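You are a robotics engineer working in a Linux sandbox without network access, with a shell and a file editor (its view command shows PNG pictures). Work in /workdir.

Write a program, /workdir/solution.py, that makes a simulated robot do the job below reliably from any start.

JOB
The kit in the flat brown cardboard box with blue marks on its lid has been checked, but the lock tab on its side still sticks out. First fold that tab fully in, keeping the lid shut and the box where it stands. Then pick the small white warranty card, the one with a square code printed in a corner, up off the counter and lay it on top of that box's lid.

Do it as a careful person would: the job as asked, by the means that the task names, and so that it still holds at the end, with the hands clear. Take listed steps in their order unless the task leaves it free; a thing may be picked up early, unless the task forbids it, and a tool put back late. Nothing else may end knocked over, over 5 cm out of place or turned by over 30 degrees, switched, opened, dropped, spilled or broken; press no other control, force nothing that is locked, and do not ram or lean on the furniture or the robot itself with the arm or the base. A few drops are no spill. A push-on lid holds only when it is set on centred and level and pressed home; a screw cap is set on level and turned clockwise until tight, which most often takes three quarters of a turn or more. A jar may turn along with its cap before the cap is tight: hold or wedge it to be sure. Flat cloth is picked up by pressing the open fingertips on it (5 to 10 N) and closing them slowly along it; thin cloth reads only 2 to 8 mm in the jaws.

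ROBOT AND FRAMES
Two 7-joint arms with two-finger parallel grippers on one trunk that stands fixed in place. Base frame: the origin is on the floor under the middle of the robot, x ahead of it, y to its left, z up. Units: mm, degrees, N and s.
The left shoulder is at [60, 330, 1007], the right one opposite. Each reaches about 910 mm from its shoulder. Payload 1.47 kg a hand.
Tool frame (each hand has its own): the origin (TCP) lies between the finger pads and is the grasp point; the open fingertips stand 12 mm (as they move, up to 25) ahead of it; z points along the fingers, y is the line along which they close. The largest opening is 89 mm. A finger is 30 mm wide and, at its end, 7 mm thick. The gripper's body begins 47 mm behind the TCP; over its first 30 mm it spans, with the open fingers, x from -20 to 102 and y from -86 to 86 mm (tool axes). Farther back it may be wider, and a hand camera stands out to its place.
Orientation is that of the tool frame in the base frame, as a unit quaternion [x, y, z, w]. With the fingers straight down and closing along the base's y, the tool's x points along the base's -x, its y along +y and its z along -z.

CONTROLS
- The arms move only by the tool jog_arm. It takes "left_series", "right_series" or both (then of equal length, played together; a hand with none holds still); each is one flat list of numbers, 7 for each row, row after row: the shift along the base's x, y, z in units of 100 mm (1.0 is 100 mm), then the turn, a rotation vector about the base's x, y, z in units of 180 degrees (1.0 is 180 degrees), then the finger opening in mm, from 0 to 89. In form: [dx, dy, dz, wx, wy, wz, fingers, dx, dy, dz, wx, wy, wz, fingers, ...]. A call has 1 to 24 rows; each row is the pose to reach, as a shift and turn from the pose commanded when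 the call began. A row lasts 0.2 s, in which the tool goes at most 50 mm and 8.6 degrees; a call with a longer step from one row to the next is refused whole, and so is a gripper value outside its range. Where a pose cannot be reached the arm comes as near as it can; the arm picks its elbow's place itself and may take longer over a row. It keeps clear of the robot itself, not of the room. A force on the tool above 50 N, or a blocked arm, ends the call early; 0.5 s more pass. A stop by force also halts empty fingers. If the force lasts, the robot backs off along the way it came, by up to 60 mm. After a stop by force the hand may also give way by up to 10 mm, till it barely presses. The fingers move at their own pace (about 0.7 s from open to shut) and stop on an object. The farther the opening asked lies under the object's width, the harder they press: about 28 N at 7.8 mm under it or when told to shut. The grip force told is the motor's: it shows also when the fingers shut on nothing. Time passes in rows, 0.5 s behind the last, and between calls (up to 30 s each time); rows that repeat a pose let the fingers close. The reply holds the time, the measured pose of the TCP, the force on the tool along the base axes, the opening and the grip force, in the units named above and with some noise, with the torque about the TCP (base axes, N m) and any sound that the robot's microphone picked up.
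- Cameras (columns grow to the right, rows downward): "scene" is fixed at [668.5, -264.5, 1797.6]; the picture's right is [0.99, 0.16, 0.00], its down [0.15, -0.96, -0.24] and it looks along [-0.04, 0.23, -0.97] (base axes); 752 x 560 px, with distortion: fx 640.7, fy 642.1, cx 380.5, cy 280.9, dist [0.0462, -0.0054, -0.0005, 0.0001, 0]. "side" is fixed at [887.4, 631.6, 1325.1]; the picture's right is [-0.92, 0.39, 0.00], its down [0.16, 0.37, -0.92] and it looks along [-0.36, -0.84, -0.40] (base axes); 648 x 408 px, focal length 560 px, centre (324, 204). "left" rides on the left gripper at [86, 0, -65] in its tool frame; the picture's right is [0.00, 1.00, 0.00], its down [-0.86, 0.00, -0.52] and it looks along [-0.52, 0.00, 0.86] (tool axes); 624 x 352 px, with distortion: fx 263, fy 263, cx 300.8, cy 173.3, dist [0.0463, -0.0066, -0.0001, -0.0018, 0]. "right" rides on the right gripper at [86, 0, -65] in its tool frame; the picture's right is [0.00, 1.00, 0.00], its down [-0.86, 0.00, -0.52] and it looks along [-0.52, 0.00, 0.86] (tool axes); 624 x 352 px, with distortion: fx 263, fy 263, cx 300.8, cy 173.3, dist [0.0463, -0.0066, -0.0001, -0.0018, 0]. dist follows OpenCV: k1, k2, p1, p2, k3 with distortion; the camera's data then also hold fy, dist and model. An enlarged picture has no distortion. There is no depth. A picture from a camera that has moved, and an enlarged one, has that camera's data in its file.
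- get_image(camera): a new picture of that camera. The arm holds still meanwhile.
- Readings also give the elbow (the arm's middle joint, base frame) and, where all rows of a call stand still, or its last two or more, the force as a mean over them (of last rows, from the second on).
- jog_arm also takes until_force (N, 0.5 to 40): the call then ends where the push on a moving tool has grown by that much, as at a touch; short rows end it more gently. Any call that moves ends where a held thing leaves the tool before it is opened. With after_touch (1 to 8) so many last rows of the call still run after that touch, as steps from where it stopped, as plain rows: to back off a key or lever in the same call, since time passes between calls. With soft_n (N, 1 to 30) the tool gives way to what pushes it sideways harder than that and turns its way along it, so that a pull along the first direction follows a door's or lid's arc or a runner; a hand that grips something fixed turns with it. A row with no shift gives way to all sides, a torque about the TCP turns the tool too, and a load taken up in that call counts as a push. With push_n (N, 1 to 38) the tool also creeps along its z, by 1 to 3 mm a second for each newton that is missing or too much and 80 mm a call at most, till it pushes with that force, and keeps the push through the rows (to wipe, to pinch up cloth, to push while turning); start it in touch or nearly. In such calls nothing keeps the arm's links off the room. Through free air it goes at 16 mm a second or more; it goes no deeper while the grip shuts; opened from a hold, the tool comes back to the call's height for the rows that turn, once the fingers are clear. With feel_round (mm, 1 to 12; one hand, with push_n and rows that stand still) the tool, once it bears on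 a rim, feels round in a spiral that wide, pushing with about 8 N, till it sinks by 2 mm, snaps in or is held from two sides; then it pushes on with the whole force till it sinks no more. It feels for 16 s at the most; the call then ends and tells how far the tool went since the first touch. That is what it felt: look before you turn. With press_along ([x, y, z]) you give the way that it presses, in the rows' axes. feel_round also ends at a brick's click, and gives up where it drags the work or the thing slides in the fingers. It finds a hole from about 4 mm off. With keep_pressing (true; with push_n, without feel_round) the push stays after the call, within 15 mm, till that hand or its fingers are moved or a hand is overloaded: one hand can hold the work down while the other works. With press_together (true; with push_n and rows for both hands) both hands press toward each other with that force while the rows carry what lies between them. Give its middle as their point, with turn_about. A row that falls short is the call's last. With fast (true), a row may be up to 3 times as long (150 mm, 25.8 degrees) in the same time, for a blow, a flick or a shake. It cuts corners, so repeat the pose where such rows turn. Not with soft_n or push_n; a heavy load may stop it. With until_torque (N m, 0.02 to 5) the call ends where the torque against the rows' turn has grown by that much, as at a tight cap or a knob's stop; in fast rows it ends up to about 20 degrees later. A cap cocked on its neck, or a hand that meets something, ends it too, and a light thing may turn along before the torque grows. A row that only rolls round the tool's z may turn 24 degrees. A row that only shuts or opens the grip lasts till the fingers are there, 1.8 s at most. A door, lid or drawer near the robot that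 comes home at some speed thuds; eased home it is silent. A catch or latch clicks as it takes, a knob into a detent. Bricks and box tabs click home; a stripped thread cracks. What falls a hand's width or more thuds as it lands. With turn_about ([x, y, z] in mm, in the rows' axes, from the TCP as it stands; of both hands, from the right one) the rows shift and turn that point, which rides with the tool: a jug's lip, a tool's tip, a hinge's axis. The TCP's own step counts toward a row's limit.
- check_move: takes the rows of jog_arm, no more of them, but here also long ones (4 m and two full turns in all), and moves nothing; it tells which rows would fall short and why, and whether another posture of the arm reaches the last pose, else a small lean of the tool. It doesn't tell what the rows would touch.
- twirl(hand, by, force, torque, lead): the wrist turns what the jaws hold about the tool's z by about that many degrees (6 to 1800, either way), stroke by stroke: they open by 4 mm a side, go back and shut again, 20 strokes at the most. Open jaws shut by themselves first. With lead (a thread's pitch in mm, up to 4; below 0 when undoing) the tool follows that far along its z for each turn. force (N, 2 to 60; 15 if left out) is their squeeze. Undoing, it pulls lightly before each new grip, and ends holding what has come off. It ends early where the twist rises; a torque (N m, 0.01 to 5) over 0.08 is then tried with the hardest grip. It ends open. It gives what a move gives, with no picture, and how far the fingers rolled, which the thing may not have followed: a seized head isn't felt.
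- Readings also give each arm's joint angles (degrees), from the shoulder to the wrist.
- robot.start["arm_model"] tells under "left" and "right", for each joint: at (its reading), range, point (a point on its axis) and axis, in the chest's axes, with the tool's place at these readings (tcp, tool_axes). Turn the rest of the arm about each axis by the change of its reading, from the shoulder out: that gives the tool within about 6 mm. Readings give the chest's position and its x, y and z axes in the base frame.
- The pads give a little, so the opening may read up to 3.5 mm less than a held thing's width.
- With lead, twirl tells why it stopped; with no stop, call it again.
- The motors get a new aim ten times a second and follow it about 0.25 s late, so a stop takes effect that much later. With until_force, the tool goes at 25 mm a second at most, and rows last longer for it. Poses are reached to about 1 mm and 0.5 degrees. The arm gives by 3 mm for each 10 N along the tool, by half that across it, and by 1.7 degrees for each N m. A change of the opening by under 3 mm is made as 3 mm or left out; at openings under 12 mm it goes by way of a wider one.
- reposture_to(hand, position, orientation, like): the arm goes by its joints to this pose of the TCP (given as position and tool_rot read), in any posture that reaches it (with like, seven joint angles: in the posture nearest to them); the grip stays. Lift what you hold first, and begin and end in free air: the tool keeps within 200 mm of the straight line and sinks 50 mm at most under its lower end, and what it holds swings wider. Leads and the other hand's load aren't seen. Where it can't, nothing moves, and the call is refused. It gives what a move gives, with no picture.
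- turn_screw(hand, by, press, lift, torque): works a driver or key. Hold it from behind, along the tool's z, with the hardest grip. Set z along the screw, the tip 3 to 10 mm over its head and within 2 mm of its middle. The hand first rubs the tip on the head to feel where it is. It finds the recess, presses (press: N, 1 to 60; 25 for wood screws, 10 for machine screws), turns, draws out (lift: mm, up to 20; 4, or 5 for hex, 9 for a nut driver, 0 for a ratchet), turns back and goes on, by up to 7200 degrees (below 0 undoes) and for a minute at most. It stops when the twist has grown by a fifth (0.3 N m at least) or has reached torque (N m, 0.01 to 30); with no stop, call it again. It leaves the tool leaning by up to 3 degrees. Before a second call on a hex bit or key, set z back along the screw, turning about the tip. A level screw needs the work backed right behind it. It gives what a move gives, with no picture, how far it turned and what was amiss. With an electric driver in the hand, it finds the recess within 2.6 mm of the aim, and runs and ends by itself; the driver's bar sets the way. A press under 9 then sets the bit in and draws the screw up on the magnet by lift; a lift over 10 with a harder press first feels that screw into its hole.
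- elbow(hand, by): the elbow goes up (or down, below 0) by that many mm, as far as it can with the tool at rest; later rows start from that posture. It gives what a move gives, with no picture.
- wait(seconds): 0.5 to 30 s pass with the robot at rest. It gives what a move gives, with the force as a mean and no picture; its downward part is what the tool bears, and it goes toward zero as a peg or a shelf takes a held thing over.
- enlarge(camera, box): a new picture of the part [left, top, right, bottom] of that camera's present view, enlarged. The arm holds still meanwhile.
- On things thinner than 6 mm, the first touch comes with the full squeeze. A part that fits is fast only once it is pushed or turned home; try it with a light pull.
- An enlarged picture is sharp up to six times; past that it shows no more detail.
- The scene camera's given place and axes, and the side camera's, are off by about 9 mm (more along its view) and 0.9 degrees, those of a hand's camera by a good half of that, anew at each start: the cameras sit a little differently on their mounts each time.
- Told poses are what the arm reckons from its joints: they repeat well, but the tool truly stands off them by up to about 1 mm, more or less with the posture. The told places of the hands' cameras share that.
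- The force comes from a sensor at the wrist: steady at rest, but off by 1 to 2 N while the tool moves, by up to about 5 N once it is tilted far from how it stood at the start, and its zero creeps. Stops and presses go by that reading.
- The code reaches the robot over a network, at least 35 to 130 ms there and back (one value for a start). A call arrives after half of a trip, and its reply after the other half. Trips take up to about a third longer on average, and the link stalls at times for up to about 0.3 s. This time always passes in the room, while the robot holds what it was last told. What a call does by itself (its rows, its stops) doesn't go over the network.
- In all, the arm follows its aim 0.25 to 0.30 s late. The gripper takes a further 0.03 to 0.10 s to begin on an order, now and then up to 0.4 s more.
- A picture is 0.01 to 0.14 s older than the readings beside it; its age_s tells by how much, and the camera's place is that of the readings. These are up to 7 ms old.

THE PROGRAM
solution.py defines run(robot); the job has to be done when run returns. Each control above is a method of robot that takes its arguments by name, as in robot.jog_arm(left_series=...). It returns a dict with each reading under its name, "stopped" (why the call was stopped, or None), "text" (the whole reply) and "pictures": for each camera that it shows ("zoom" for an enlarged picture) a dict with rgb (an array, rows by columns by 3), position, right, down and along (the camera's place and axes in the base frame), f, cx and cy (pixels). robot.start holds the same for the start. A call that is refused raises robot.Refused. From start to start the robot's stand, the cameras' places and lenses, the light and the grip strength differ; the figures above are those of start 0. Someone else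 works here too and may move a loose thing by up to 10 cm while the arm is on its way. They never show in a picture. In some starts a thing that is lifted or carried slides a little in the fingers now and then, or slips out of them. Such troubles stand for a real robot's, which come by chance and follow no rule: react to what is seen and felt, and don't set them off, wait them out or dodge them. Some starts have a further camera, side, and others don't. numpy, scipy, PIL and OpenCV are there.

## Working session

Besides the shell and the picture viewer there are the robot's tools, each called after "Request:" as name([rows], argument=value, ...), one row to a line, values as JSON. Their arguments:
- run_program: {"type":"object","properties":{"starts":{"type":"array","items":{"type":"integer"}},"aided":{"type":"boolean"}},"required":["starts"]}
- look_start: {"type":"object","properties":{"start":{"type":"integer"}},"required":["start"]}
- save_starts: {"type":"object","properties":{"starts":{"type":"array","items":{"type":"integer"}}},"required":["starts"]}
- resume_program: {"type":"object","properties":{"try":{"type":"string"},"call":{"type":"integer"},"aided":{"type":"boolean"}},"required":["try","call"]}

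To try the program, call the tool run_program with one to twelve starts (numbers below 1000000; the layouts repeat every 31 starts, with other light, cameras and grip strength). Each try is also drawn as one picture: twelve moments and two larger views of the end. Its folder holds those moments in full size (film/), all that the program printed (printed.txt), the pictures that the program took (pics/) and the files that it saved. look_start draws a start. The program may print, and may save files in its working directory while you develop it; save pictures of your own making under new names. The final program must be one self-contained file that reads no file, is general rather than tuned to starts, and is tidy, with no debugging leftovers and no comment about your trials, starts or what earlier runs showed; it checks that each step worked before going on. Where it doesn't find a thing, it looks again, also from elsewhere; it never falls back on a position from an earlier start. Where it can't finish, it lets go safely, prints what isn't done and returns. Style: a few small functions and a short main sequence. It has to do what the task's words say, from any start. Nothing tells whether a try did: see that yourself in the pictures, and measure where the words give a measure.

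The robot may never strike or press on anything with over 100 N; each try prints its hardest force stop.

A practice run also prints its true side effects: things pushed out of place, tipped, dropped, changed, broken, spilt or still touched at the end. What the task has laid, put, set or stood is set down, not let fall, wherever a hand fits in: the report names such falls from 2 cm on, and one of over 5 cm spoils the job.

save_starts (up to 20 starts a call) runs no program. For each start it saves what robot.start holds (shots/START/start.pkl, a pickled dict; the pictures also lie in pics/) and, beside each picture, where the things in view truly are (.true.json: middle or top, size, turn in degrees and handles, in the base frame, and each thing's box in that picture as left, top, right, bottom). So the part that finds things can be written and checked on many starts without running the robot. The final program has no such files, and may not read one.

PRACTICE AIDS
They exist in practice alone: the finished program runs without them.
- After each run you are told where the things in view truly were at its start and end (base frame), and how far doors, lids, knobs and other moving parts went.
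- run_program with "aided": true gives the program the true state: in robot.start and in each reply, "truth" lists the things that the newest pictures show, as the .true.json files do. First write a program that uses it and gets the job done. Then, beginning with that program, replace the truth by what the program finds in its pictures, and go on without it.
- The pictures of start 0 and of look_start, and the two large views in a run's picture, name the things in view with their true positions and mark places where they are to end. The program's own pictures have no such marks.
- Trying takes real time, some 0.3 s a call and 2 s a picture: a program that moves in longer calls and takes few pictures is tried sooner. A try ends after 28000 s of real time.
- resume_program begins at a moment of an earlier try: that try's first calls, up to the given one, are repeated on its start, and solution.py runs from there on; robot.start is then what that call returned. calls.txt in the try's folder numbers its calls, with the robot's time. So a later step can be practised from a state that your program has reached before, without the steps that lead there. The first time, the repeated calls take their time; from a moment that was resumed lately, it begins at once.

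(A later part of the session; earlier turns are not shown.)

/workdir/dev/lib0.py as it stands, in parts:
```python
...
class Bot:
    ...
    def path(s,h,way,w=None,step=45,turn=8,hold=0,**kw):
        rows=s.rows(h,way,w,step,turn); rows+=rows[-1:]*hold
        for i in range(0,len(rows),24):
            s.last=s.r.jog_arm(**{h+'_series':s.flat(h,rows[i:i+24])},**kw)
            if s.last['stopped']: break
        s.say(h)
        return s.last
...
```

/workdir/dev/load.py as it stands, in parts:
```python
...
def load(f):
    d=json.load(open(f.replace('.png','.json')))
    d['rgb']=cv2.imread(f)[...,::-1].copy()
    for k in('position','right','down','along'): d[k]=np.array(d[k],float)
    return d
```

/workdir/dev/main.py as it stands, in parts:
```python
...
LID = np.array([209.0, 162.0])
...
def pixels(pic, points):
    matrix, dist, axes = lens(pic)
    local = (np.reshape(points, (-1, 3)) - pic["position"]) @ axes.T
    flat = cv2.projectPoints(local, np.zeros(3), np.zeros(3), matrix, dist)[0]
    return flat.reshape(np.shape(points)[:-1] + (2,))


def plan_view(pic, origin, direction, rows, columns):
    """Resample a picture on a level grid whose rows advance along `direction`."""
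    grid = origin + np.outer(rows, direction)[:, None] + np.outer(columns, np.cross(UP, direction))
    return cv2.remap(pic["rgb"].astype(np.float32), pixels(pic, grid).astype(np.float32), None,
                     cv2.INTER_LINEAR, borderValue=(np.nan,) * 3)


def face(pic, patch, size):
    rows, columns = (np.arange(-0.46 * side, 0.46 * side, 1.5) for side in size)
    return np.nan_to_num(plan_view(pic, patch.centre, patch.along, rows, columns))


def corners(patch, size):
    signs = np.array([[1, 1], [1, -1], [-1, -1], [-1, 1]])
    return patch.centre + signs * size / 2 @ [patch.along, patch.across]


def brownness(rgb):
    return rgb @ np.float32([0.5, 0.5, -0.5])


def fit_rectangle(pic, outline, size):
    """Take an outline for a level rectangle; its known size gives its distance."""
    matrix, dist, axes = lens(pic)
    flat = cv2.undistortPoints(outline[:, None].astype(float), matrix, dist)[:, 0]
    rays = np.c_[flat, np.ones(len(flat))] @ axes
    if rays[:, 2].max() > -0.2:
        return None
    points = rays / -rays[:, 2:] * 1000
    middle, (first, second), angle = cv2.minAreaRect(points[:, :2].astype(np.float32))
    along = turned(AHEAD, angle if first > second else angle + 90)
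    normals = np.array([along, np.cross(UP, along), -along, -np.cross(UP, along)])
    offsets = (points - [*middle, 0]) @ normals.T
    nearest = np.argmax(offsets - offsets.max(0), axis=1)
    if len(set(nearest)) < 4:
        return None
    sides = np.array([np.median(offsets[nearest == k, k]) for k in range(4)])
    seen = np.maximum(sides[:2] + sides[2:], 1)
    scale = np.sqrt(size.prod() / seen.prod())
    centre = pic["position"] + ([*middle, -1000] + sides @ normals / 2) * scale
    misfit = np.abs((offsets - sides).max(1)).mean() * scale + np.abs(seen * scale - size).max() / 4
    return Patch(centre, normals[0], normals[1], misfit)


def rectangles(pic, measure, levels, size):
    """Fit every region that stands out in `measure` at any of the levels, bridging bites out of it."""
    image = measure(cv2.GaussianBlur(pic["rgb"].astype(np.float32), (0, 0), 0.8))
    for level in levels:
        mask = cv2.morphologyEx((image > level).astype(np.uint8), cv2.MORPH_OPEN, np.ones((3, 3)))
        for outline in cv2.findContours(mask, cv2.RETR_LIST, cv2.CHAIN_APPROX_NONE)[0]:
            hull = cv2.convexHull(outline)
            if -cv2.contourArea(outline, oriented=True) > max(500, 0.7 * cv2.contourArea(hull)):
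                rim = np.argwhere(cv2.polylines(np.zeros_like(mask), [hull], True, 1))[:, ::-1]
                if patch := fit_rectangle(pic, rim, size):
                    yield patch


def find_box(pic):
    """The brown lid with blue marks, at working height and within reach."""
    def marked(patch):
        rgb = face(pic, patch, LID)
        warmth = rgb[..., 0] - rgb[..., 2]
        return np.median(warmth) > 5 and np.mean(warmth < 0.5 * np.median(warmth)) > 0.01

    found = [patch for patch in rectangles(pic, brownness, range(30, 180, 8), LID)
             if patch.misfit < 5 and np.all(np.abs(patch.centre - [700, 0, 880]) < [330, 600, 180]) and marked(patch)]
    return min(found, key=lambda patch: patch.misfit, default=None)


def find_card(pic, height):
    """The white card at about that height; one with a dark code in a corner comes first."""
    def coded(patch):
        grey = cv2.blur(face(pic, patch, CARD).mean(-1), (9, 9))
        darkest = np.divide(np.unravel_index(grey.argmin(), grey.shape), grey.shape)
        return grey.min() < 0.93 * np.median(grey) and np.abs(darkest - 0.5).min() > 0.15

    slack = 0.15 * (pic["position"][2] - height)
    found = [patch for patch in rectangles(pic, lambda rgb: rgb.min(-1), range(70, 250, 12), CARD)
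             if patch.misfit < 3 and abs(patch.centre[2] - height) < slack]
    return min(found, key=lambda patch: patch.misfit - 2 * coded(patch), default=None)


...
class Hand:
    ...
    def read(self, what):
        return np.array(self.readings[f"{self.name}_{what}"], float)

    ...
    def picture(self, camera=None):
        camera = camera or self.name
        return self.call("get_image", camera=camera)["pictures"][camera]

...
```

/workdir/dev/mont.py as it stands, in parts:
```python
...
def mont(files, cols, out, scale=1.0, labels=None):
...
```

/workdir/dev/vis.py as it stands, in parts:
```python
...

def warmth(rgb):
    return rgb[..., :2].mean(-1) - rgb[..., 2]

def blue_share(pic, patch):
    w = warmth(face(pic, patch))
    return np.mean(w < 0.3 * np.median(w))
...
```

```bash
cd /workdir; cat dev/dbg.py; echo ------; cat dev/scen.py; echo ------; cat dev/mk.py; echo -----; cat dev/summ.py; echo -----; cat dev/t6.py; echo ----; cat dev/load.py; echo ---; cat dev/mont.py; ls runs; ls runs/015_start21 runs/015_start21/pics
```

```text
# ======== development harness ========
_run = run
def run(robot):
    import sys
    log = open("log.txt", "w")
    np.set_printoptions(precision=1, suppress=True, linewidth=200)
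    def P(*a): print(*a, file=log, flush=True)
    seen = {}
    class Proxy:
        start = robot.start; Refused = robot.Refused; n = 0
        def __getattr__(s, k):
            def f(**a):
                s.n += 1
                fr = sys._getframe(1); chain = []
                while fr and fr.f_code.co_name != "run":
                    chain.append(f"{fr.f_code.co_name}:{fr.f_lineno}"); fr = fr.f_back
                try: r = getattr(robot, k)(**a)
                except robot.Refused as e:
                    P(s.n, "REFUSED", k, e); raise
                h = "left" if ("left_series" in a or a.get("hand") == "left") else "right"
                if k in ("jog_arm", "reposture_to"):
                    tip = np.array(r[h + "_position"]) + Rotation.from_quat(r[h + "_tool_rot"]).apply(UP * TIP)
                    ex = [x[:60] for x in r["text"].split("\n") if not x.startswith(("left", "right", "chest", "time_s", "truth"))]
                    P(s.n, r["time_s"], h[0], "<".join(c for c in chain[1:4] if not c.startswith(("jog","move"))), tip, "F", r[h + "_force"], "w", r[h + "_width"], np.round(r[h + "_joint angles"]).astype(int), ex or "")
                else: P(s.n, k, a)
                tr = r.get("truth") or []
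                for t in (tr if isinstance(tr, list) else tr["things"]):
                    if t["name"] in ("warranty card", "box lid", "lock tab") and k in ("get_image", "enlarge"):
                        P("      TRUE", t["name"], {q: t[q] for q in ("centre", "now", "own_corners") if q in t})
                return r
            return f
    g = globals()
    for name in ("find_box", "find_card", "find_tab", "find_edge"):
        def wrap(fn, name=name):
            def w(*a):
                r = fn(*a)
                P("   ", name, r and (r[0], round(float(bearing(r[1])), 1), round(float(r[3]), 1) if len(r) > 2 else ""))
                return r
            return w
        g[name] = wrap(g[name])
    _run(Proxy())
------


# ======== practice scenarios ========
_run2 = _run
def _run(robot):
    g = globals()
    mode = MODES.get(tuple(robot.start["right_position"]), {})
    print("MODE", mode)
    def quick(hands):
        box = search(hands, find_box, "the box")
        box, _ = view_box(hands[0], hands, box)
        hands[0].park()
        if "move" in mode:
            dx, dy, turn = mode["move"]
            card = search(hands, lambda p: find_card(p, 835), "card")
            card, _ = view_card(hands[1], card)
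            drag(hands[1], card, card.centre + [dx, dy, 0], AHEAD * mode.get('grip', 0), turn, lean=mode.get("lean", 5))
        return box._replace(centre=np.r_[box.centre[:2], 870.5])
    if mode: g["fold_tab"] = quick
    if "stale" in mode:
        vc = g["view_card"]; n = [0]
        def view(hand, card):
            c, e = vc(hand, card); n[0] += 1
            if n[0] == 1:
                d = np.r_[mode["stale"], 0]
                return c._replace(centre=c.centre + d), e._replace(point=e.point + d * [0, 1, 0])
            return c, e
        g["view_card"] = view
    if "noturn" in mode:
        dr = g["drag"]; g["drag"] = lambda h, c, goal, grip, turn=0, lean=5: dr(h, c, goal, grip, 0, lean)
    if "slip" in mode or "off" in mode:
        la = g["lay"]; m = [0]
        def lay2(hand, spot):
            m[0] += 1
            if m[0] > 1: return la(hand, spot)
            if "off" in mode: return la(hand, spot + np.r_[mode["off"], 0])
            hand.move(np.r_[hand.tip[:2], spot[2] + 55], hand.pointing(20, 72), step=25)
            to = spot - turned(AHEAD, 20) * 26 + UP * 55
            hand.move(hand.tip + (to - hand.tip) * mode["slip"], step=35)
            hand.jog(hand.tip - hand.aim.apply(UP * 60), opening=40, step=140, fast=True)
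            hand.jog(hand.tip, opening=0, rest=3)
            raise Setback("practice slip")
        g["lay"] = lay2
    _run2(robot)
------
import sys,pickle
modes=eval(sys.argv[1]) if len(sys.argv)>1 else {}
M={tuple(pickle.load(open(f'shots/{s}/start.pkl','rb'))['right_position']):m for s,m in modes.items()}
open('solution.py','w').write(open('dev/main.py').read()+open('dev/dbg.py').read()+(f"\nMODES={M!r}\n"+open('dev/scen.py').read() if M else ''))
-----
import sys,glob,re
for d in sorted(glob.glob(f'runs/{sys.argv[1]}_start*'),key=lambda d:int(d.split('start')[1])):
    try: L=open(d+'/log.txt').read().split('\n')
    except: print(d,'no log'); continue
    seq=[];last={}
    call=''
    for l in L:
        if re.match(r'\d+ ',l): call=l.split()[0]
        m=re.match(r"\s+TRUE (warranty card|box lid) \{'centre': (\[.*?\])",l)
        if m:
            v=eval(m[2])
            if m[1] not in last or max(abs(a-b) for a,b in zip(v,last[m[1]]))>4: seq.append(f"{call}:{m[1][:3]}{[int(x) for x in v]}"); last[m[1]]=v
    w=[re.search(r' w ([\d.]+)',l)[1] for l in L if ' lay:' in l]
    odd=[l[:60]+l[l.rfind('[\''):] for l in L if ("['" in l and 'feel' not in l) or 'REFUSED' in l or 'thud' in l]
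    print(d.split('/')[1],' '.join(seq).replace(', ',','),'clicks',sum('click' in l for l in L),'w',w[:2],*odd,open(d+'/printed.txt').read().strip().replace('\n',' | ')[:300].replace('Done: the tab is in and the card lies on the lid.','OK'))
-----
import sys,glob,re,pickle,numpy as np; sys.path.insert(0,'dev')
import main as M
from load import load
from multiprocessing import Pool
np.set_printoptions(precision=1,suppress=True,linewidth=200)
def job(a):
    f,T,used=a; pic=load(f); out=[]; cam=f.split('_')[-1][:-4]
    b=M.find_box(pic)
    if b and 'box lid' in T or used=='find_box' : out.append(('box',cam,f,None if b is None or 'box lid' not in T else b.centre-T['box lid'],b and b.misfit))
    elif b: out.append(('box?',cam,f,b.centre,b.misfit))
    if cam in('scene','right') and 'warranty card' in T or cam=='zoom' and T.get('warranty card',[0,0,0])[2]>850:
        t=np.array(T['warranty card']); c=M.find_card(pic,835 if cam=='scene' else t[2])
        out.append(('card',cam,f,c and c.centre-t,c and c.misfit))
    if cam=='zoom' and b and 'tab' in T and pic['position'][1]>b.centre[1]:
        t=M.find_tab(pic,b,1); out.append(('tab%d'%(T['tab']>20),cam,f,np.array([float(t is not None)]*3),0))
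    return out
jobs=[]
for d in sorted(glob.glob(sys.argv[1] if len(sys.argv)>1 else 'runs/01[2-9]_start*')):
    fs=[f for f in sorted(glob.glob(d+'/pics/*.png')) if not f.split('/')[-1].startswith('000')]
    parts=re.split(r'\n\d+ (?=get_image|enlarge)',open(d+'/log.txt').read())[1:]
    for f,p in list(zip(fs,parts))[:16]:
        T={m[0]:eval(m[1]) for m in re.findall(r"TRUE (warranty card|box lid) \{'centre': (\[.*?\])",p)}
        m=re.search(r"lock tab.*?'now': ([-\d.]+)",p)
        if m: T['tab']=float(m[1])
        u=re.search(r'find_\w+',p); jobs.append((f,T,u and u[0]))
for f in glob.glob('shots/*/pics/*scene.png'):
    import json
    tr=json.load(open(f.replace('.png','.true.json'))); tr=tr if isinstance(tr,list) else tr['things']
    jobs.append((f,{t['name']:t['centre'] for t in tr if t['name'] in('box lid','warranty card')},'find_box'))
R=[r for o in Pool(4).map(job,jobs) for r in o]
for key in sorted({r[:2] for r in R}):
    g=[r for r in R if r[:2]==key]; ok=[r for r in g if r[3] is not None]
    E=np.array([r[3] for r in ok])
    print(key,len(g),'missed',[r[2] for r in g if r[3] is None][:5],'min',E.min(0),'max',E.max(0),'misfit max %.1f'%max(r[4] for r in ok))
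----
import json, cv2, numpy as np
def load(f):
    d=json.load(open(f.replace('.png','.json')))
    d['rgb']=cv2.imread(f)[...,::-1].copy()
    for k in('position','right','down','along'): d[k]=np.array(d[k],float)
    return d
---
import sys, cv2, numpy as np
def mont(files, cols, out, scale=1.0, labels=None):
    ims=[cv2.imread(f) if isinstance(f,str) else f for f in files]
    ims=[i if i is not None else np.zeros((10,10,3),np.uint8) for i in ims]
    ims=[cv2.resize(i,None,fx=scale,fy=scale,interpolation=cv2.INTER_AREA if scale<1 else cv2.INTER_CUBIC) if scale!=1 else i.copy() for i in ims]
    h=max(i.shape[0] for i in ims); w=max(i.shape[1] for i in ims)
    rows=(len(ims)+cols-1)//cols
    M=np.zeros((rows*h,cols*w,3),np.uint8)
    for k,i in enumerate(ims):
        if labels: cv2.putText(i,str(labels[k]),(5,20),0,0.7,(0,255,255),2)
        M[k//cols*h:k//cols*h+i.shape[0],k%cols*w:k%cols*w+i.shape[1]]=i
    cv2.imwrite(out,M)
003_start0
004_start0
005_start0
006_start2
007_start2
008_start2
009_start2
010_start2
011_start1
011_start10
011_start11
011_start12
011_start13
011_start14
011_start3
011_start4
011_start5
011_start7
011_start8
011_start9
012_start0
012_start1
012_start2
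013_start10
013_start11
013_start12
013_start13
013_start14
013_start3
013_start4
013_start5
013_start6
013_start7
013_start8
013_start9
014_start15
014_start16
014_start17
014_start18
014_start5
014_start7
015_start16
015_start19
015_start20
015_start21
015_start22
015_start23
015_start24
015_start5
runs/015_start21:
calls.txt
film
film.png
log.txt
pics
printed.txt
solution.py

runs/015_start21/pics:
000_left.json
000_left.png
000_right.json
000_right.png
000_scene.json
000_scene.png
000_side.json
000_side.png
007_scene.json
007_scene.png
011_left.json
011_left.png
012_zoom.json
012_zoom.png
016_scene.json
016_scene.png
020_right.json
020_right.png
032_right.json
032_right.png
044_right.json
044_right.png
067_left.json
067_left.png
068_zoom.json
068_zoom.png
072_scene.json
072_scene.png
077_left.json
077_left.png
```

```bash
cd /workdir; cat > dev/v1.py <<'EOF'
import sys; sys.path.insert(0,'dev')
import main as M, cv2, numpy as np
from load import load
from mont import mont
fs=['runs/015_start21/pics/067_left.png','runs/015_start21/pics/068_zoom.png','runs/015_start20/pics/069_left.png','runs/015_start20/pics/070_zoom.png']
ims=[]
for f in fs:
    p=load(f); b=M.brownness(p['rgb'].astype(np.float32))
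    s=560/p['rgb'].shape[1]
    ims+= [cv2.resize(p['rgb'][...,::-1],None,fx=s,fy=s), cv2.resize(cv2.applyColorMap(np.clip(b*1.5,0,255).astype(np.uint8),cv2.COLORMAP_JET),None,fx=s,fy=s)]
mont(ims,2,'/tmp/m.png')
EOF
python3 dev/v1.py
```

```text
(no output)
```

View /tmp/m.png

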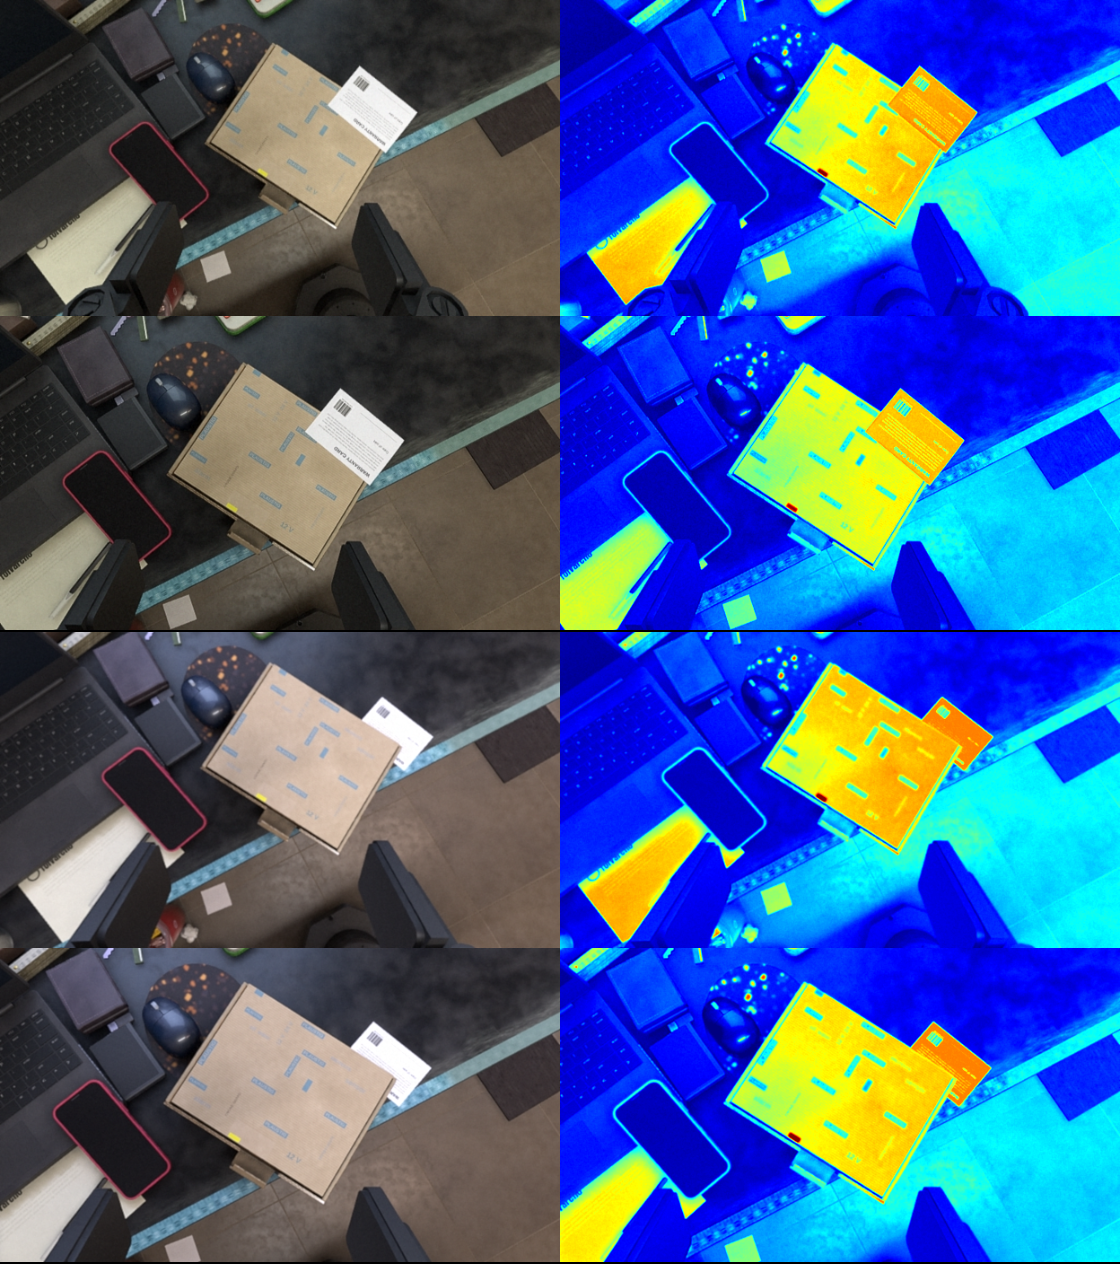

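```bash
cd /workdir; cat > dev/v2.py <<'EOF'
import sys; sys.path.insert(0,'dev')
import main as M, cv2, numpy as np
from load import load
from mont import mont
np.set_printoptions(precision=1,suppress=True)
fs=['runs/015_start21/pics/067_left.png','runs/015_start21/pics/068_zoom.png','runs/015_start21/pics/072_scene.png','runs/015_start21/pics/077_left.png','runs/015_start20/pics/069_left.png','runs/015_start20/pics/070_zoom.png']
ims=[]
W=lambda rgb: rgb[...,0]-rgb[...,2]
for f in fs:
    p=load(f); b=W(cv2.GaussianBlur(p['rgb'].astype(np.float32),(0,0),0.8))
    s=560/p['rgb'].shape[1]
    ims+= [cv2.resize(cv2.applyColorMap(np.clip(b*3+40,0,255).astype(np.uint8),cv2.COLORMAP_JET),None,fx=s,fy=s)]
    r=sorted(M.rectangles(p,W,range(6,90,4),M.LID),key=lambda q:q.misfit)[:3]
    print(f,[(q.centre,round(q.misfit,1)) for q in r])
mont(ims,2,'/tmp/m.png')
EOF
python3 dev/v2.py; grep -a "TRUE box" runs/015_start21/log.txt | tail -4 | cut -c1-90; grep -a "TRUE box" runs/015_start20/log.txt | tail -1 | cut -c1-90
```

```text
runs/015_start21/pics/067_left.png [(array([738.2, -43. , 865.1]), np.float64(4.0)), (array([738.6, -44.1, 862.9]), np.float64(4.1)), (array([738.6, -44.5, 860.1]), np.float64(4.3))]
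runs/015_start21/pics/068_zoom.png [(array([738.8, -43.6, 865.1]), np.float64(3.9)), (array([738.1, -41.9, 868.9]), np.float64(4.2)), (array([739.2, -44.2, 862. ]), np.float64(4.3))]
runs/015_start21/pics/072_scene.png [(array([1190.6, -142.4,  471. ]), np.float64(3.9)), (array([1198.6, -141.5,  447.6]), np.float64(4.0)), (array([762.5, -64. , 833.7]), np.float64(4.0))]
runs/015_start21/pics/077_left.png [(array([736.2, -39.1, 868.6]), np.float64(4.5)), (array([737.7, -40.5, 863.4]), np.float64(4.8)), (array([741.8, -41.8, 848. ]), np.float64(4.9))]
runs/015_start20/pics/069_left.png [(array([786.8, -39.1, 881. ]), np.float64(2.1)), (array([788.3, -42.1, 875. ]), np.float64(4.0)), (array([787.7, -48.3, 858.4]), np.float64(7.3))]
runs/015_start20/pics/070_zoom.png [(array([787.8, -40.9, 878.8]), np.float64(1.3)), (array([789.3, -42.8, 873.6]), np.float64(3.6)), (array([781. , -29.6, 895.3]), np.float64(5.3))]
      TRUE box lid {'centre': [737.0, -48.0, 870.0], 'now': -0.0}
      TRUE box lid {'centre': [737.0, -48.0, 870.0], 'now': -0.0}
      TRUE box lid {'centre': [737.0, -48.0, 870.0], 'now': -0.0}
      TRUE box lid {'centre': [737.0, -48.0, 870.0], 'now': -0.0}
      TRUE box lid {'centre': [787.0, -48.0, 870.0], 'now': -0.0}
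```

View /tmp/m.png

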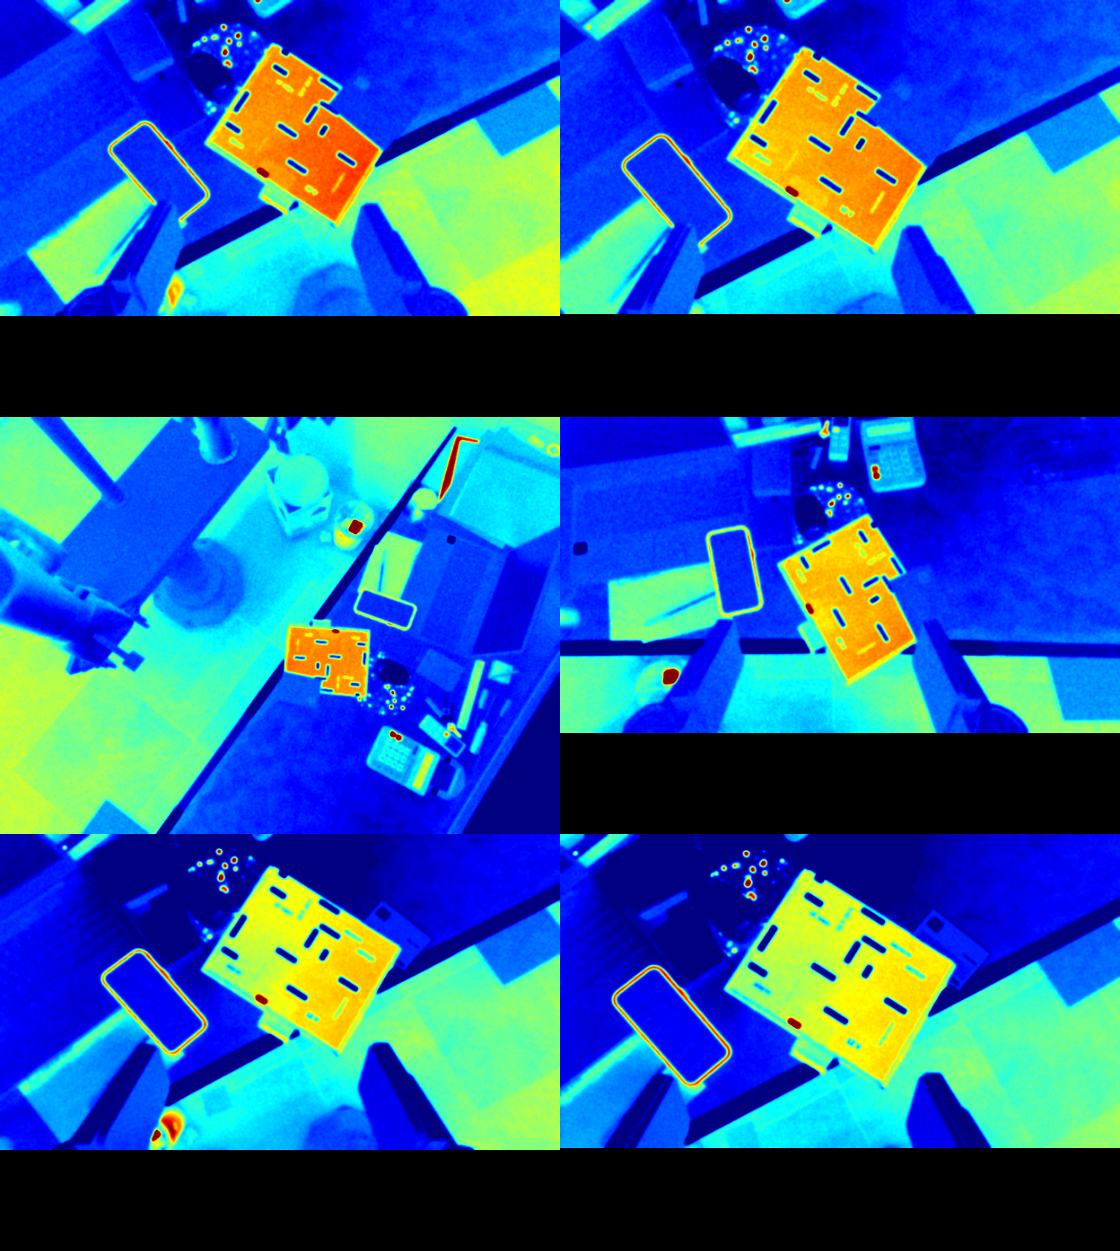

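```bash
cd /workdir; cp dev/main.py dev/main_v1.py; python3 - <<'EOF'
s=open('dev/main.py').read()
s=s.replace('''def fit_rectangle(pic''','''def warmth(rgb):
    return rgb[..., 0] - rgb[..., 2]


def fit_rectangle(pic''',1)
old=s[s.index('def rectangles('):s.index('def find_card(')]
new='''def rectangles(pic, measure, levels, size):
    """Fit every region that stands out in `measure` at any of the levels, ignoring bites out of it."""
    image = measure(cv2.GaussianBlur(pic["rgb"].astype(np.float32), (0, 0), 0.8))
    for level in levels:
        mask = cv2.morphologyEx((image > level).astype(np.uint8), cv2.MORPH_OPEN, np.ones((3, 3)))
        for outline in cv2.findContours(mask, cv2.RETR_LIST, cv2.CHAIN_APPROX_NONE)[0]:
            hull = cv2.convexHull(outline)
            if -cv2.contourArea(outline, oriented=True) > max(500, 0.7 * cv2.contourArea(hull)):
                band = cv2.polylines(np.zeros_like(mask), [hull], True, 1, thickness=4)
                rim = outline[band[outline[..., 1], outline[..., 0]] > 0]
                if len(rim) > 0.5 * len(outline) and (patch := fit_rectangle(pic, rim, size)):
                    yield patch


def find_box(pic):
    """The brown lid with blue marks, at working height and within reach."""
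    def marked(patch):
        tint = warmth(face(pic, patch, LID))
        return np.median(tint) > 5 and np.mean(tint < 0.5 * np.median(tint)) > 0.01

    # Brownness gives the sharper outline; warmth also parts the lid from white things that touch it.
    for measure, levels in ((brownness, range(30, 180, 8)), (warmth, range(6, 90, 3))):
        found = [patch for patch in rectangles(pic, measure, levels, LID) if patch.misfit < 2.5
                 and np.all(np.abs(patch.centre - [700, 0, 880]) < [330, 600, 180]) and marked(patch)]
        if found:
            return min(found, key=lambda patch: patch.misfit)
    return None


'''
s=s.replace(old,new)
open('dev/main.py','w').write(s)
EOF
time python3 dev/t6.py
```

```text
('box', 'left') 101 missed [] min [ -4.6  -4.1 -13.9] max [12.3 10.2 23.5] misfit max 2.2
('box', 'right') 5 missed [] min [-184.6 -298.8 -165.6] max [ -8.1 -80.   39.6] misfit max 2.5
('box', 'scene') 103 missed [] min [-20.2 -33.7 -37.5] max [24.  22.8 61.7] misfit max 2.4
('box', 'zoom') 100 missed [] min [-5.7 -3.3 -9.2] max [11.6 10.8 25.3] misfit max 2.3
('card', 'right') 118 missed [] min [ -9.4  -8.1 -17.1] max [13.2 10.3  8.5] misfit max 0.5
('card', 'scene') 103 missed [] min [-24.  -30.3 -47.4] max [26.3 14.8 37.5] misfit max 0.6
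('card', 'zoom') 22 missed [] min [ -5.5  -4.  -17.4] max [10.   4.3 15.4] misfit max 0.5
('tab0', 'zoom') 62 missed [] min [0. 0. 0.] max [0. 0. 0.] misfit max 0.0
('tab1', 'zoom') 38 missed [] min [1. 1. 1.] max [1. 1. 1.] misfit max 0.0
real	0m17.838s
user	0m31.714s
sys	0m2.852s
```

```bash
cd /workdir; cat >> dev/t6.py <<'EOF'
for r in R:
    if r[0].startswith('box') and r[3] is not None and (r[1]=='right' or r[4]>1.7 or abs(r[3][2])>(45 if r[1]=='scene' else 22)): print(r[2],r[3],round(r[4],1))
EOF
python3 dev/t6.py | tail -n +10
```

```text
runs/012_start0/pics/050_zoom.png [11.6  2.7 14.3] 1.7
runs/012_start0/pics/059_scene.png [  0.8   0.  -36. ] 1.7
runs/012_start2/pics/057_zoom.png [-0.4  4.5 17.1] 1.8
runs/012_start2/pics/061_scene.png [ 11.1 -11.6  32.9] 1.8
runs/012_start2/pics/115_left.png [-0.   2.  13.9] 1.7
runs/012_start2/pics/116_zoom.png [-0.9  4.3 17.5] 1.7
runs/013_start10/pics/012_left.png [-3.5 -0.1 11. ] 1.7
runs/013_start10/pics/013_zoom.png [-3.7  0.1 11.1] 1.8
runs/013_start10/pics/058_zoom.png [-4.6  0.  12.8] 1.7
runs/013_start10/pics/062_scene.png [-13.   16.2 -37.5] 2.4
runs/013_start11/pics/056_left.png [1.7 5.9 9. ] 1.7
runs/013_start11/pics/060_scene.png [ 13.4  -5.7 -11.9] 2.0
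runs/013_start12/pics/012_zoom.png [ 4.2 -1.1 -9.2] 1.9
runs/013_start12/pics/051_zoom.png [ 4.  -0.8 -7.8] 2.2
runs/013_start12/pics/055_left.png [  5.1  -2.6 -13.9] 2.1
runs/013_start12/pics/057_zoom.png [ 4.  -0.8 -8. ] 2.2
runs/013_start12/pics/060_scene.png [ -9.5 -23.2 -32.8] 2.0
runs/013_start12/pics/113_left.png [ 0.9 -0.8 -2.4] 1.9
runs/013_start12/pics/114_zoom.png [ 3.9 -0.7 -6.9] 2.3
runs/013_start13/pics/052_zoom.png [ 1.3  1.1 -4.5] 1.9
runs/013_start13/pics/115_left.png [ 1.6  0.8 -6.4] 1.9
runs/013_start14/pics/056_left.png [  3.2  -1.6 -12.5] 2.1
runs/013_start14/pics/060_scene.png [-10.3 -13.3 -32.6] 1.9
runs/013_start14/pics/114_left.png [  2.7  -1.3 -10.9] 2.1
runs/013_start4/pics/062_scene.png [  0.8   0.  -29.7] 2.4
runs/013_start4/pics/116_left.png [ 7.2  7.6 15.7] 1.7
runs/013_start5/pics/010_left.png [ 2.5  4.4 14.4] 1.8
runs/013_start5/pics/011_zoom.png [ 2.2  4.4 15.1] 1.8
runs/013_start5/pics/087_zoom.png [ 1.9  4.2 15.6] 1.8
runs/013_start5/pics/091_left.png [ 2.6  4.4 14.5] 1.8
runs/013_start5/pics/096_scene.png [  9.   15.7 -19.4] 2.0
runs/013_start5/pics/149_zoom.png [ 0.7  6.2 18.2] 1.9
runs/013_start6/pics/061_scene.png [-0.9 -4.3 -0.6] 2.0
runs/013_start7/pics/097_scene.png [ 9.9  3.8 13.9] 1.9
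runs/013_start8/pics/051_zoom.png [-2.6  0.6 10.4] 1.7
runs/013_start8/pics/060_scene.png [18.4 -4.  61.7] 2.2
runs/013_start9/pics/013_zoom.png [ 1.8  2.5 23.3] 1.2
runs/013_start9/pics/052_left.png [ 2.7  2.3 22.9] 1.5
runs/013_start9/pics/053_zoom.png [ 2.5  2.3 22.9] 1.4
runs/013_start9/pics/057_left.png [ 2.3  2.8 23.5] 1.5
runs/013_start9/pics/058_zoom.png [ 1.9  4.  25.3] 1.8
runs/014_start15/pics/051_left.png [  6.   -2.2 -12.6] 2.2
runs/014_start15/pics/052_zoom.png [3.9 2.2 0.1] 2.0
runs/014_start15/pics/071_right.png [-177.3 -290.7 -125.6] 2.2
runs/014_start15/pics/140_left.png [  6.   -2.3 -13.2] 2.2
runs/014_start16/pics/055_scene.png [ -9.5 -10.7  22.4] 1.9
runs/014_start16/pics/145_scene.png [ -9.5 -10.6  22.5] 1.9
runs/014_start17/pics/055_scene.png [ -9.2 -17.4  -0. ] 1.7
runs/014_start17/pics/146_scene.png [ -9.3 -17.4  -0.1] 1.7
runs/014_start18/pics/052_zoom.png [-1.7 -2.1  2.3] 1.7
runs/014_start18/pics/106_right.png [-176.3 -294.4 -141.9] 2.3
runs/014_start18/pics/117_right.png [-178.  -298.8 -165.6] 2.5
runs/014_start5/pics/010_left.png [ 2.5  4.6 14.4] 1.8
runs/014_start5/pics/051_zoom.png [ 1.4  3.8 15.1] 1.7
runs/014_start5/pics/055_scene.png [  8.2  15.2 -19.7] 2.0
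runs/014_start5/pics/140_left.png [2.  0.9 8.6] 1.7
runs/014_start5/pics/141_zoom.png [ 1.   4.1 15.4] 1.9
runs/014_start5/pics/144_scene.png [  8.2  15.2 -19.5] 2.0
runs/015_start16/pics/055_scene.png [ -9.2 -10.5  21.4] 1.8
runs/015_start20/pics/069_left.png [1.5 6.4 4.8] 1.7
runs/015_start21/pics/072_scene.png [ 24.  -21.  -10.8] 1.8
runs/015_start22/pics/012_zoom.png [ 7.3  3.4 22.6] 1.8
runs/015_start24/pics/017_left.png [-4.2  2.4 10.4] 1.7
runs/015_start24/pics/018_zoom.png [-1.9 -1.9 -2.9] 2.2
runs/015_start24/pics/043_right.png [ -8.1 -80.   39.6] 2.5
runs/015_start24/pics/067_right.png [-184.6 -293.5 -148.5] 1.7
runs/015_start24/pics/109_zoom.png [-2.4  0.9  5.1] 1.8
runs/015_start5/pics/011_zoom.png [ 2.1  4.4 15. ] 1.8
runs/015_start5/pics/049_left.png [ 3.   4.7 15. ] 1.7
runs/015_start5/pics/050_zoom.png [ 2.4  4.4 15. ] 1.7
runs/015_start5/pics/054_scene.png [ 7.7 17.7 41.7] 1.9
runs/015_start5/pics/121_zoom.png [ 0.7  6.2 17.7] 1.9
shots/8/pics/000_scene.png [18.1 -6.4 46.2] 1.4
shots/31/pics/000_scene.png [-8.6  2.8 11.2] 1.8
```

```bash
cd /workdir; cat > dev/v3.py <<'EOF'
import sys; sys.path.insert(0,'dev')
import main as M, cv2, numpy as np
from load import load
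from mont import mont
np.set_printoptions(precision=1,suppress=True)
fs=sys.argv[1:]
ims=[]
for f in fs:
    p=load(f); b=M.find_box(p); im=p['rgb'][...,::-1].copy()
    if b: cv2.polylines(im,[M.pixels(p,M.corners(b,M.LID)).round().astype(np.int32)],True,(0,0,255),1)
    s=620/im.shape[1]
    ims.append(cv2.resize(im,None,fx=s,fy=s))
mont(ims,2,'/tmp/m.png')
EOF
python3 dev/v3.py runs/015_start24/pics/067_right.png runs/015_start24/pics/043_right.png runs/013_start12/pics/114_zoom.png runs/015_start21/pics/068_zoom.png
```

```text
(no output)
```

View /tmp/m.png

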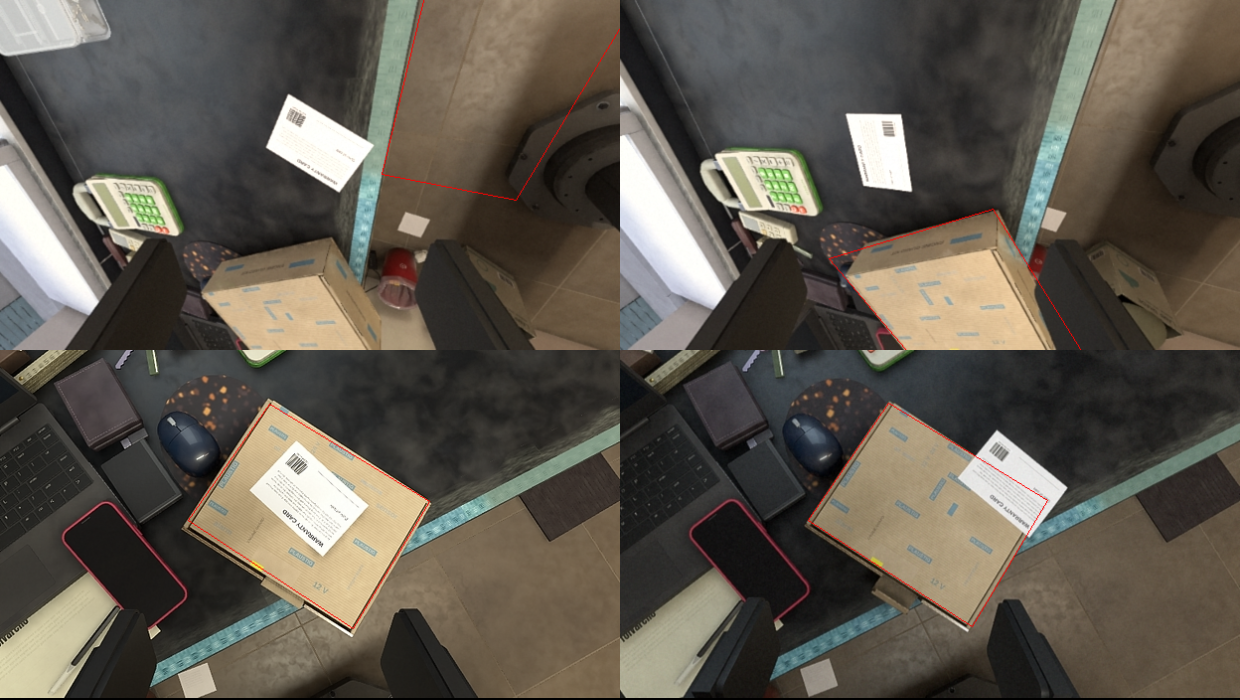

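```bash
cd /workdir; grep -a "lock tab" runs/013_start12/log.txt | sed 's/.*now/now/' | cut -c1-20 | uniq -c; python3 - <<'EOF'
s=open('dev/main.py').read()
s=s.replace('''    """The brown lid with blue marks, at working height and within reach."""
    def marked(patch):
        tint = warmth(face(pic, patch, LID))
        return np.median(tint) > 5 and np.mean(tint < 0.5 * np.median(tint)) > 0.01
''','''    """The brown lid with blue marks, wholly in view, at working height and within reach."""
    def marked(patch):
        tint = warmth(face(pic, patch, LID))
        return np.median(tint) > 5 and np.mean(tint < 0.5 * np.median(tint)) > 0.01
''')
s=s.replace('''    return np.nan_to_num(plan_view(pic, patch.centre, patch.along, rows, columns))
''','''    return plan_view(pic, patch.centre, patch.along, rows, columns)
''')
s=s.replace('''def face(pic, patch, size):
''','''def face(pic, patch, size):
    """The rectangle's surface as seen from above; NaN where it leaves the picture."""
''')
s=s.replace("patch.misfit < 2.5\n","patch.misfit < 3.5\n")
open('dev/main.py','w').write(s)
EOF
python3 dev/t6.py | awk 'NR<10 || /_right/'
```

```text
      3 now': 90.0, 'pivot':
     10 now': 0.0, 'pivot': 
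('box', 'left') 101 missed [] min [ -4.6  -4.1 -13.9] max [12.3 10.2 23.5] misfit max 2.2
('box', 'right') 18 missed [] min [-178.  -298.8 -165.6] max [ 16.7 129.4  65.6] misfit max 3.5
('box', 'scene') 103 missed [] min [-20.2 -60.8 -37.5] max [ 23.9  22.8 149.1] misfit max 2.9
('box', 'zoom') 100 missed [] min [-5.7 -3.3 -9.2] max [11.6 10.8 25.3] misfit max 2.3
('card', 'right') 118 missed [] min [ -9.4  -8.1 -17.1] max [13.2 10.3  8.5] misfit max 0.5
('card', 'scene') 103 missed [] min [-24.  -30.3 -47.4] max [26.3 14.8 37.5] misfit max 0.6
('card', 'zoom') 22 missed [] min [ -5.5  -4.  -17.4] max [10.   4.3 15.4] misfit max 0.5
('tab0', 'zoom') 62 missed [] min [0. 0. 0.] max [0. 0. 0.] misfit max 0.0
('tab1', 'zoom') 38 missed [] min [1. 1. 1.] max [1. 1. 1.] misfit max 0.0
runs/012_start2/pics/065_right.png [ -43.2 -131.6   65.6] 3.0
runs/013_start11/pics/064_right.png [ -27.3 -110.8   58.6] 2.9
runs/013_start12/pics/064_right.png [ -9.3 -99.8  43. ] 3.1
runs/013_start3/pics/111_right.png [-17.3 -89.8  27.7] 2.6
runs/013_start5/pics/100_right.png [-19.8 -98.9  35.7] 3.4
runs/013_start8/pics/064_right.png [  5.3 -36.9  21.5] 3.3
runs/013_start8/pics/076_right.png [ 16.7 -37.5  14.3] 3.0
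runs/014_start16/pics/071_right.png [ 1.6 -0.9 -8. ] 3.5
runs/014_start16/pics/093_right.png [ -1.1 -39.7   7.2] 3.0
runs/014_start16/pics/104_right.png [  1.3   3.9 -10.8] 3.3
runs/014_start16/pics/115_right.png [ -2.1 -49.9  11.3] 3.2
runs/014_start16/pics/125_right.png [ -8.  -66.   18.1] 3.3
runs/014_start18/pics/117_right.png [-178.  -298.8 -165.6] 2.5
runs/014_start5/pics/059_right.png [ -20.1 -100.4   36.2] 3.2
runs/015_start16/pics/071_right.png [ -7.9 -61.8  16.7] 3.4
runs/015_start19/pics/020_right.png [ -12.5  129.4 -102.3] 2.9
runs/015_start24/pics/043_right.png [ -8.1 -80.   39.6] 2.5
runs/015_start5/pics/070_right.png [ -17.8 -103.8   37.7] 3.4
```

```bash
cd /workdir; python3 - <<'EOF'
s=open('dev/main.py').read()
old=s[s.index('def find_box('):s.index('def find_card(')]
new='''def find_box(pic):
    """The brown lid with blue marks, wholly in view, at working height and within reach."""
    def plausible(patch):
        spots = pixels(pic, corners(patch, LID))
        in_view = np.all((spots > 0) & (spots < pic["rgb"].shape[1::-1]))
        return patch.misfit < 3 and in_view and np.all(np.abs(patch.centre - [700, 0, 880]) < [330, 600, 180])

    def marked(patch):
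        tint = warmth(face(pic, patch, LID))
        return np.median(tint) > 5 and np.mean(tint < 0.5 * np.median(tint)) > 0.01

    # Brownness gives the sharper outline; warmth also parts the lid from white things that touch it.
    found = [*rectangles(pic, brownness, range(30, 180, 8), LID), *rectangles(pic, warmth, range(6, 90, 3), LID)]
    return min(filter(marked, filter(plausible, found)), key=lambda patch: patch.misfit, default=None)


'''
s=s.replace(old,new)
s=s.replace('''    """The rectangle's surface as seen from above; NaN where it leaves the picture."""
''','')
s=s.replace('''    return plan_view(pic, patch.centre, patch.along, rows, columns)
''','''    return np.nan_to_num(plan_view(pic, patch.centre, patch.along, rows, columns))
''')
open('dev/main.py','w').write(s)
EOF
time python3 dev/t6.py | awk 'NR<10 || /_right/ || /start21/'
```

```text
('box', 'left') 101 missed [] min [ -4.7  -4.1 -13.9] max [14.2  9.3 22.9] misfit max 2.2
('box', 'right') 1 missed [] min [ -12.5  129.4 -102.3] max [ -12.5  129.4 -102.3] misfit max 2.9
('box', 'scene') 103 missed [] min [-19.1 -26.5 -36. ] max [26.9 25.  61.7] misfit max 2.4
('box', 'zoom') 100 missed [] min [ -6.8  -4.6 -11.8] max [11.6  9.4 25.3] misfit max 1.9
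('card', 'right') 118 missed [] min [ -9.4  -8.1 -17.1] max [13.2 10.3  8.5] misfit max 0.5
('card', 'scene') 103 missed [] min [-24.  -30.3 -47.4] max [26.3 14.8 37.5] misfit max 0.6
('card', 'zoom') 22 missed [] min [ -5.5  -4.  -17.4] max [10.   4.3 15.4] misfit max 0.5
('tab0', 'zoom') 62 missed [] min [0. 0. 0.] max [0. 0. 0.] misfit max 0.0
('tab1', 'zoom') 38 missed [] min [1. 1. 1.] max [1. 1. 1.] misfit max 0.0
runs/015_start19/pics/020_right.png [ -12.5  129.4 -102.3] 2.9
runs/015_start21/pics/072_scene.png [ 24.  -21.  -10.8] 1.8
real	0m24.311s
user	0m43.801s
sys	0m3.615s
```

```bash
cd /workdir; python3 dev/mk.py "{19:{'slip':0.3},20:{'slip':0.5},21:{'slip':0.62},22:{'slip':0.75},23:{'off':(-10,-62)},24:{'stale':(30,-70)}}"; python3 -c "import ast;ast.parse(open('solution.py').read())"
```

```text
(no output)
```

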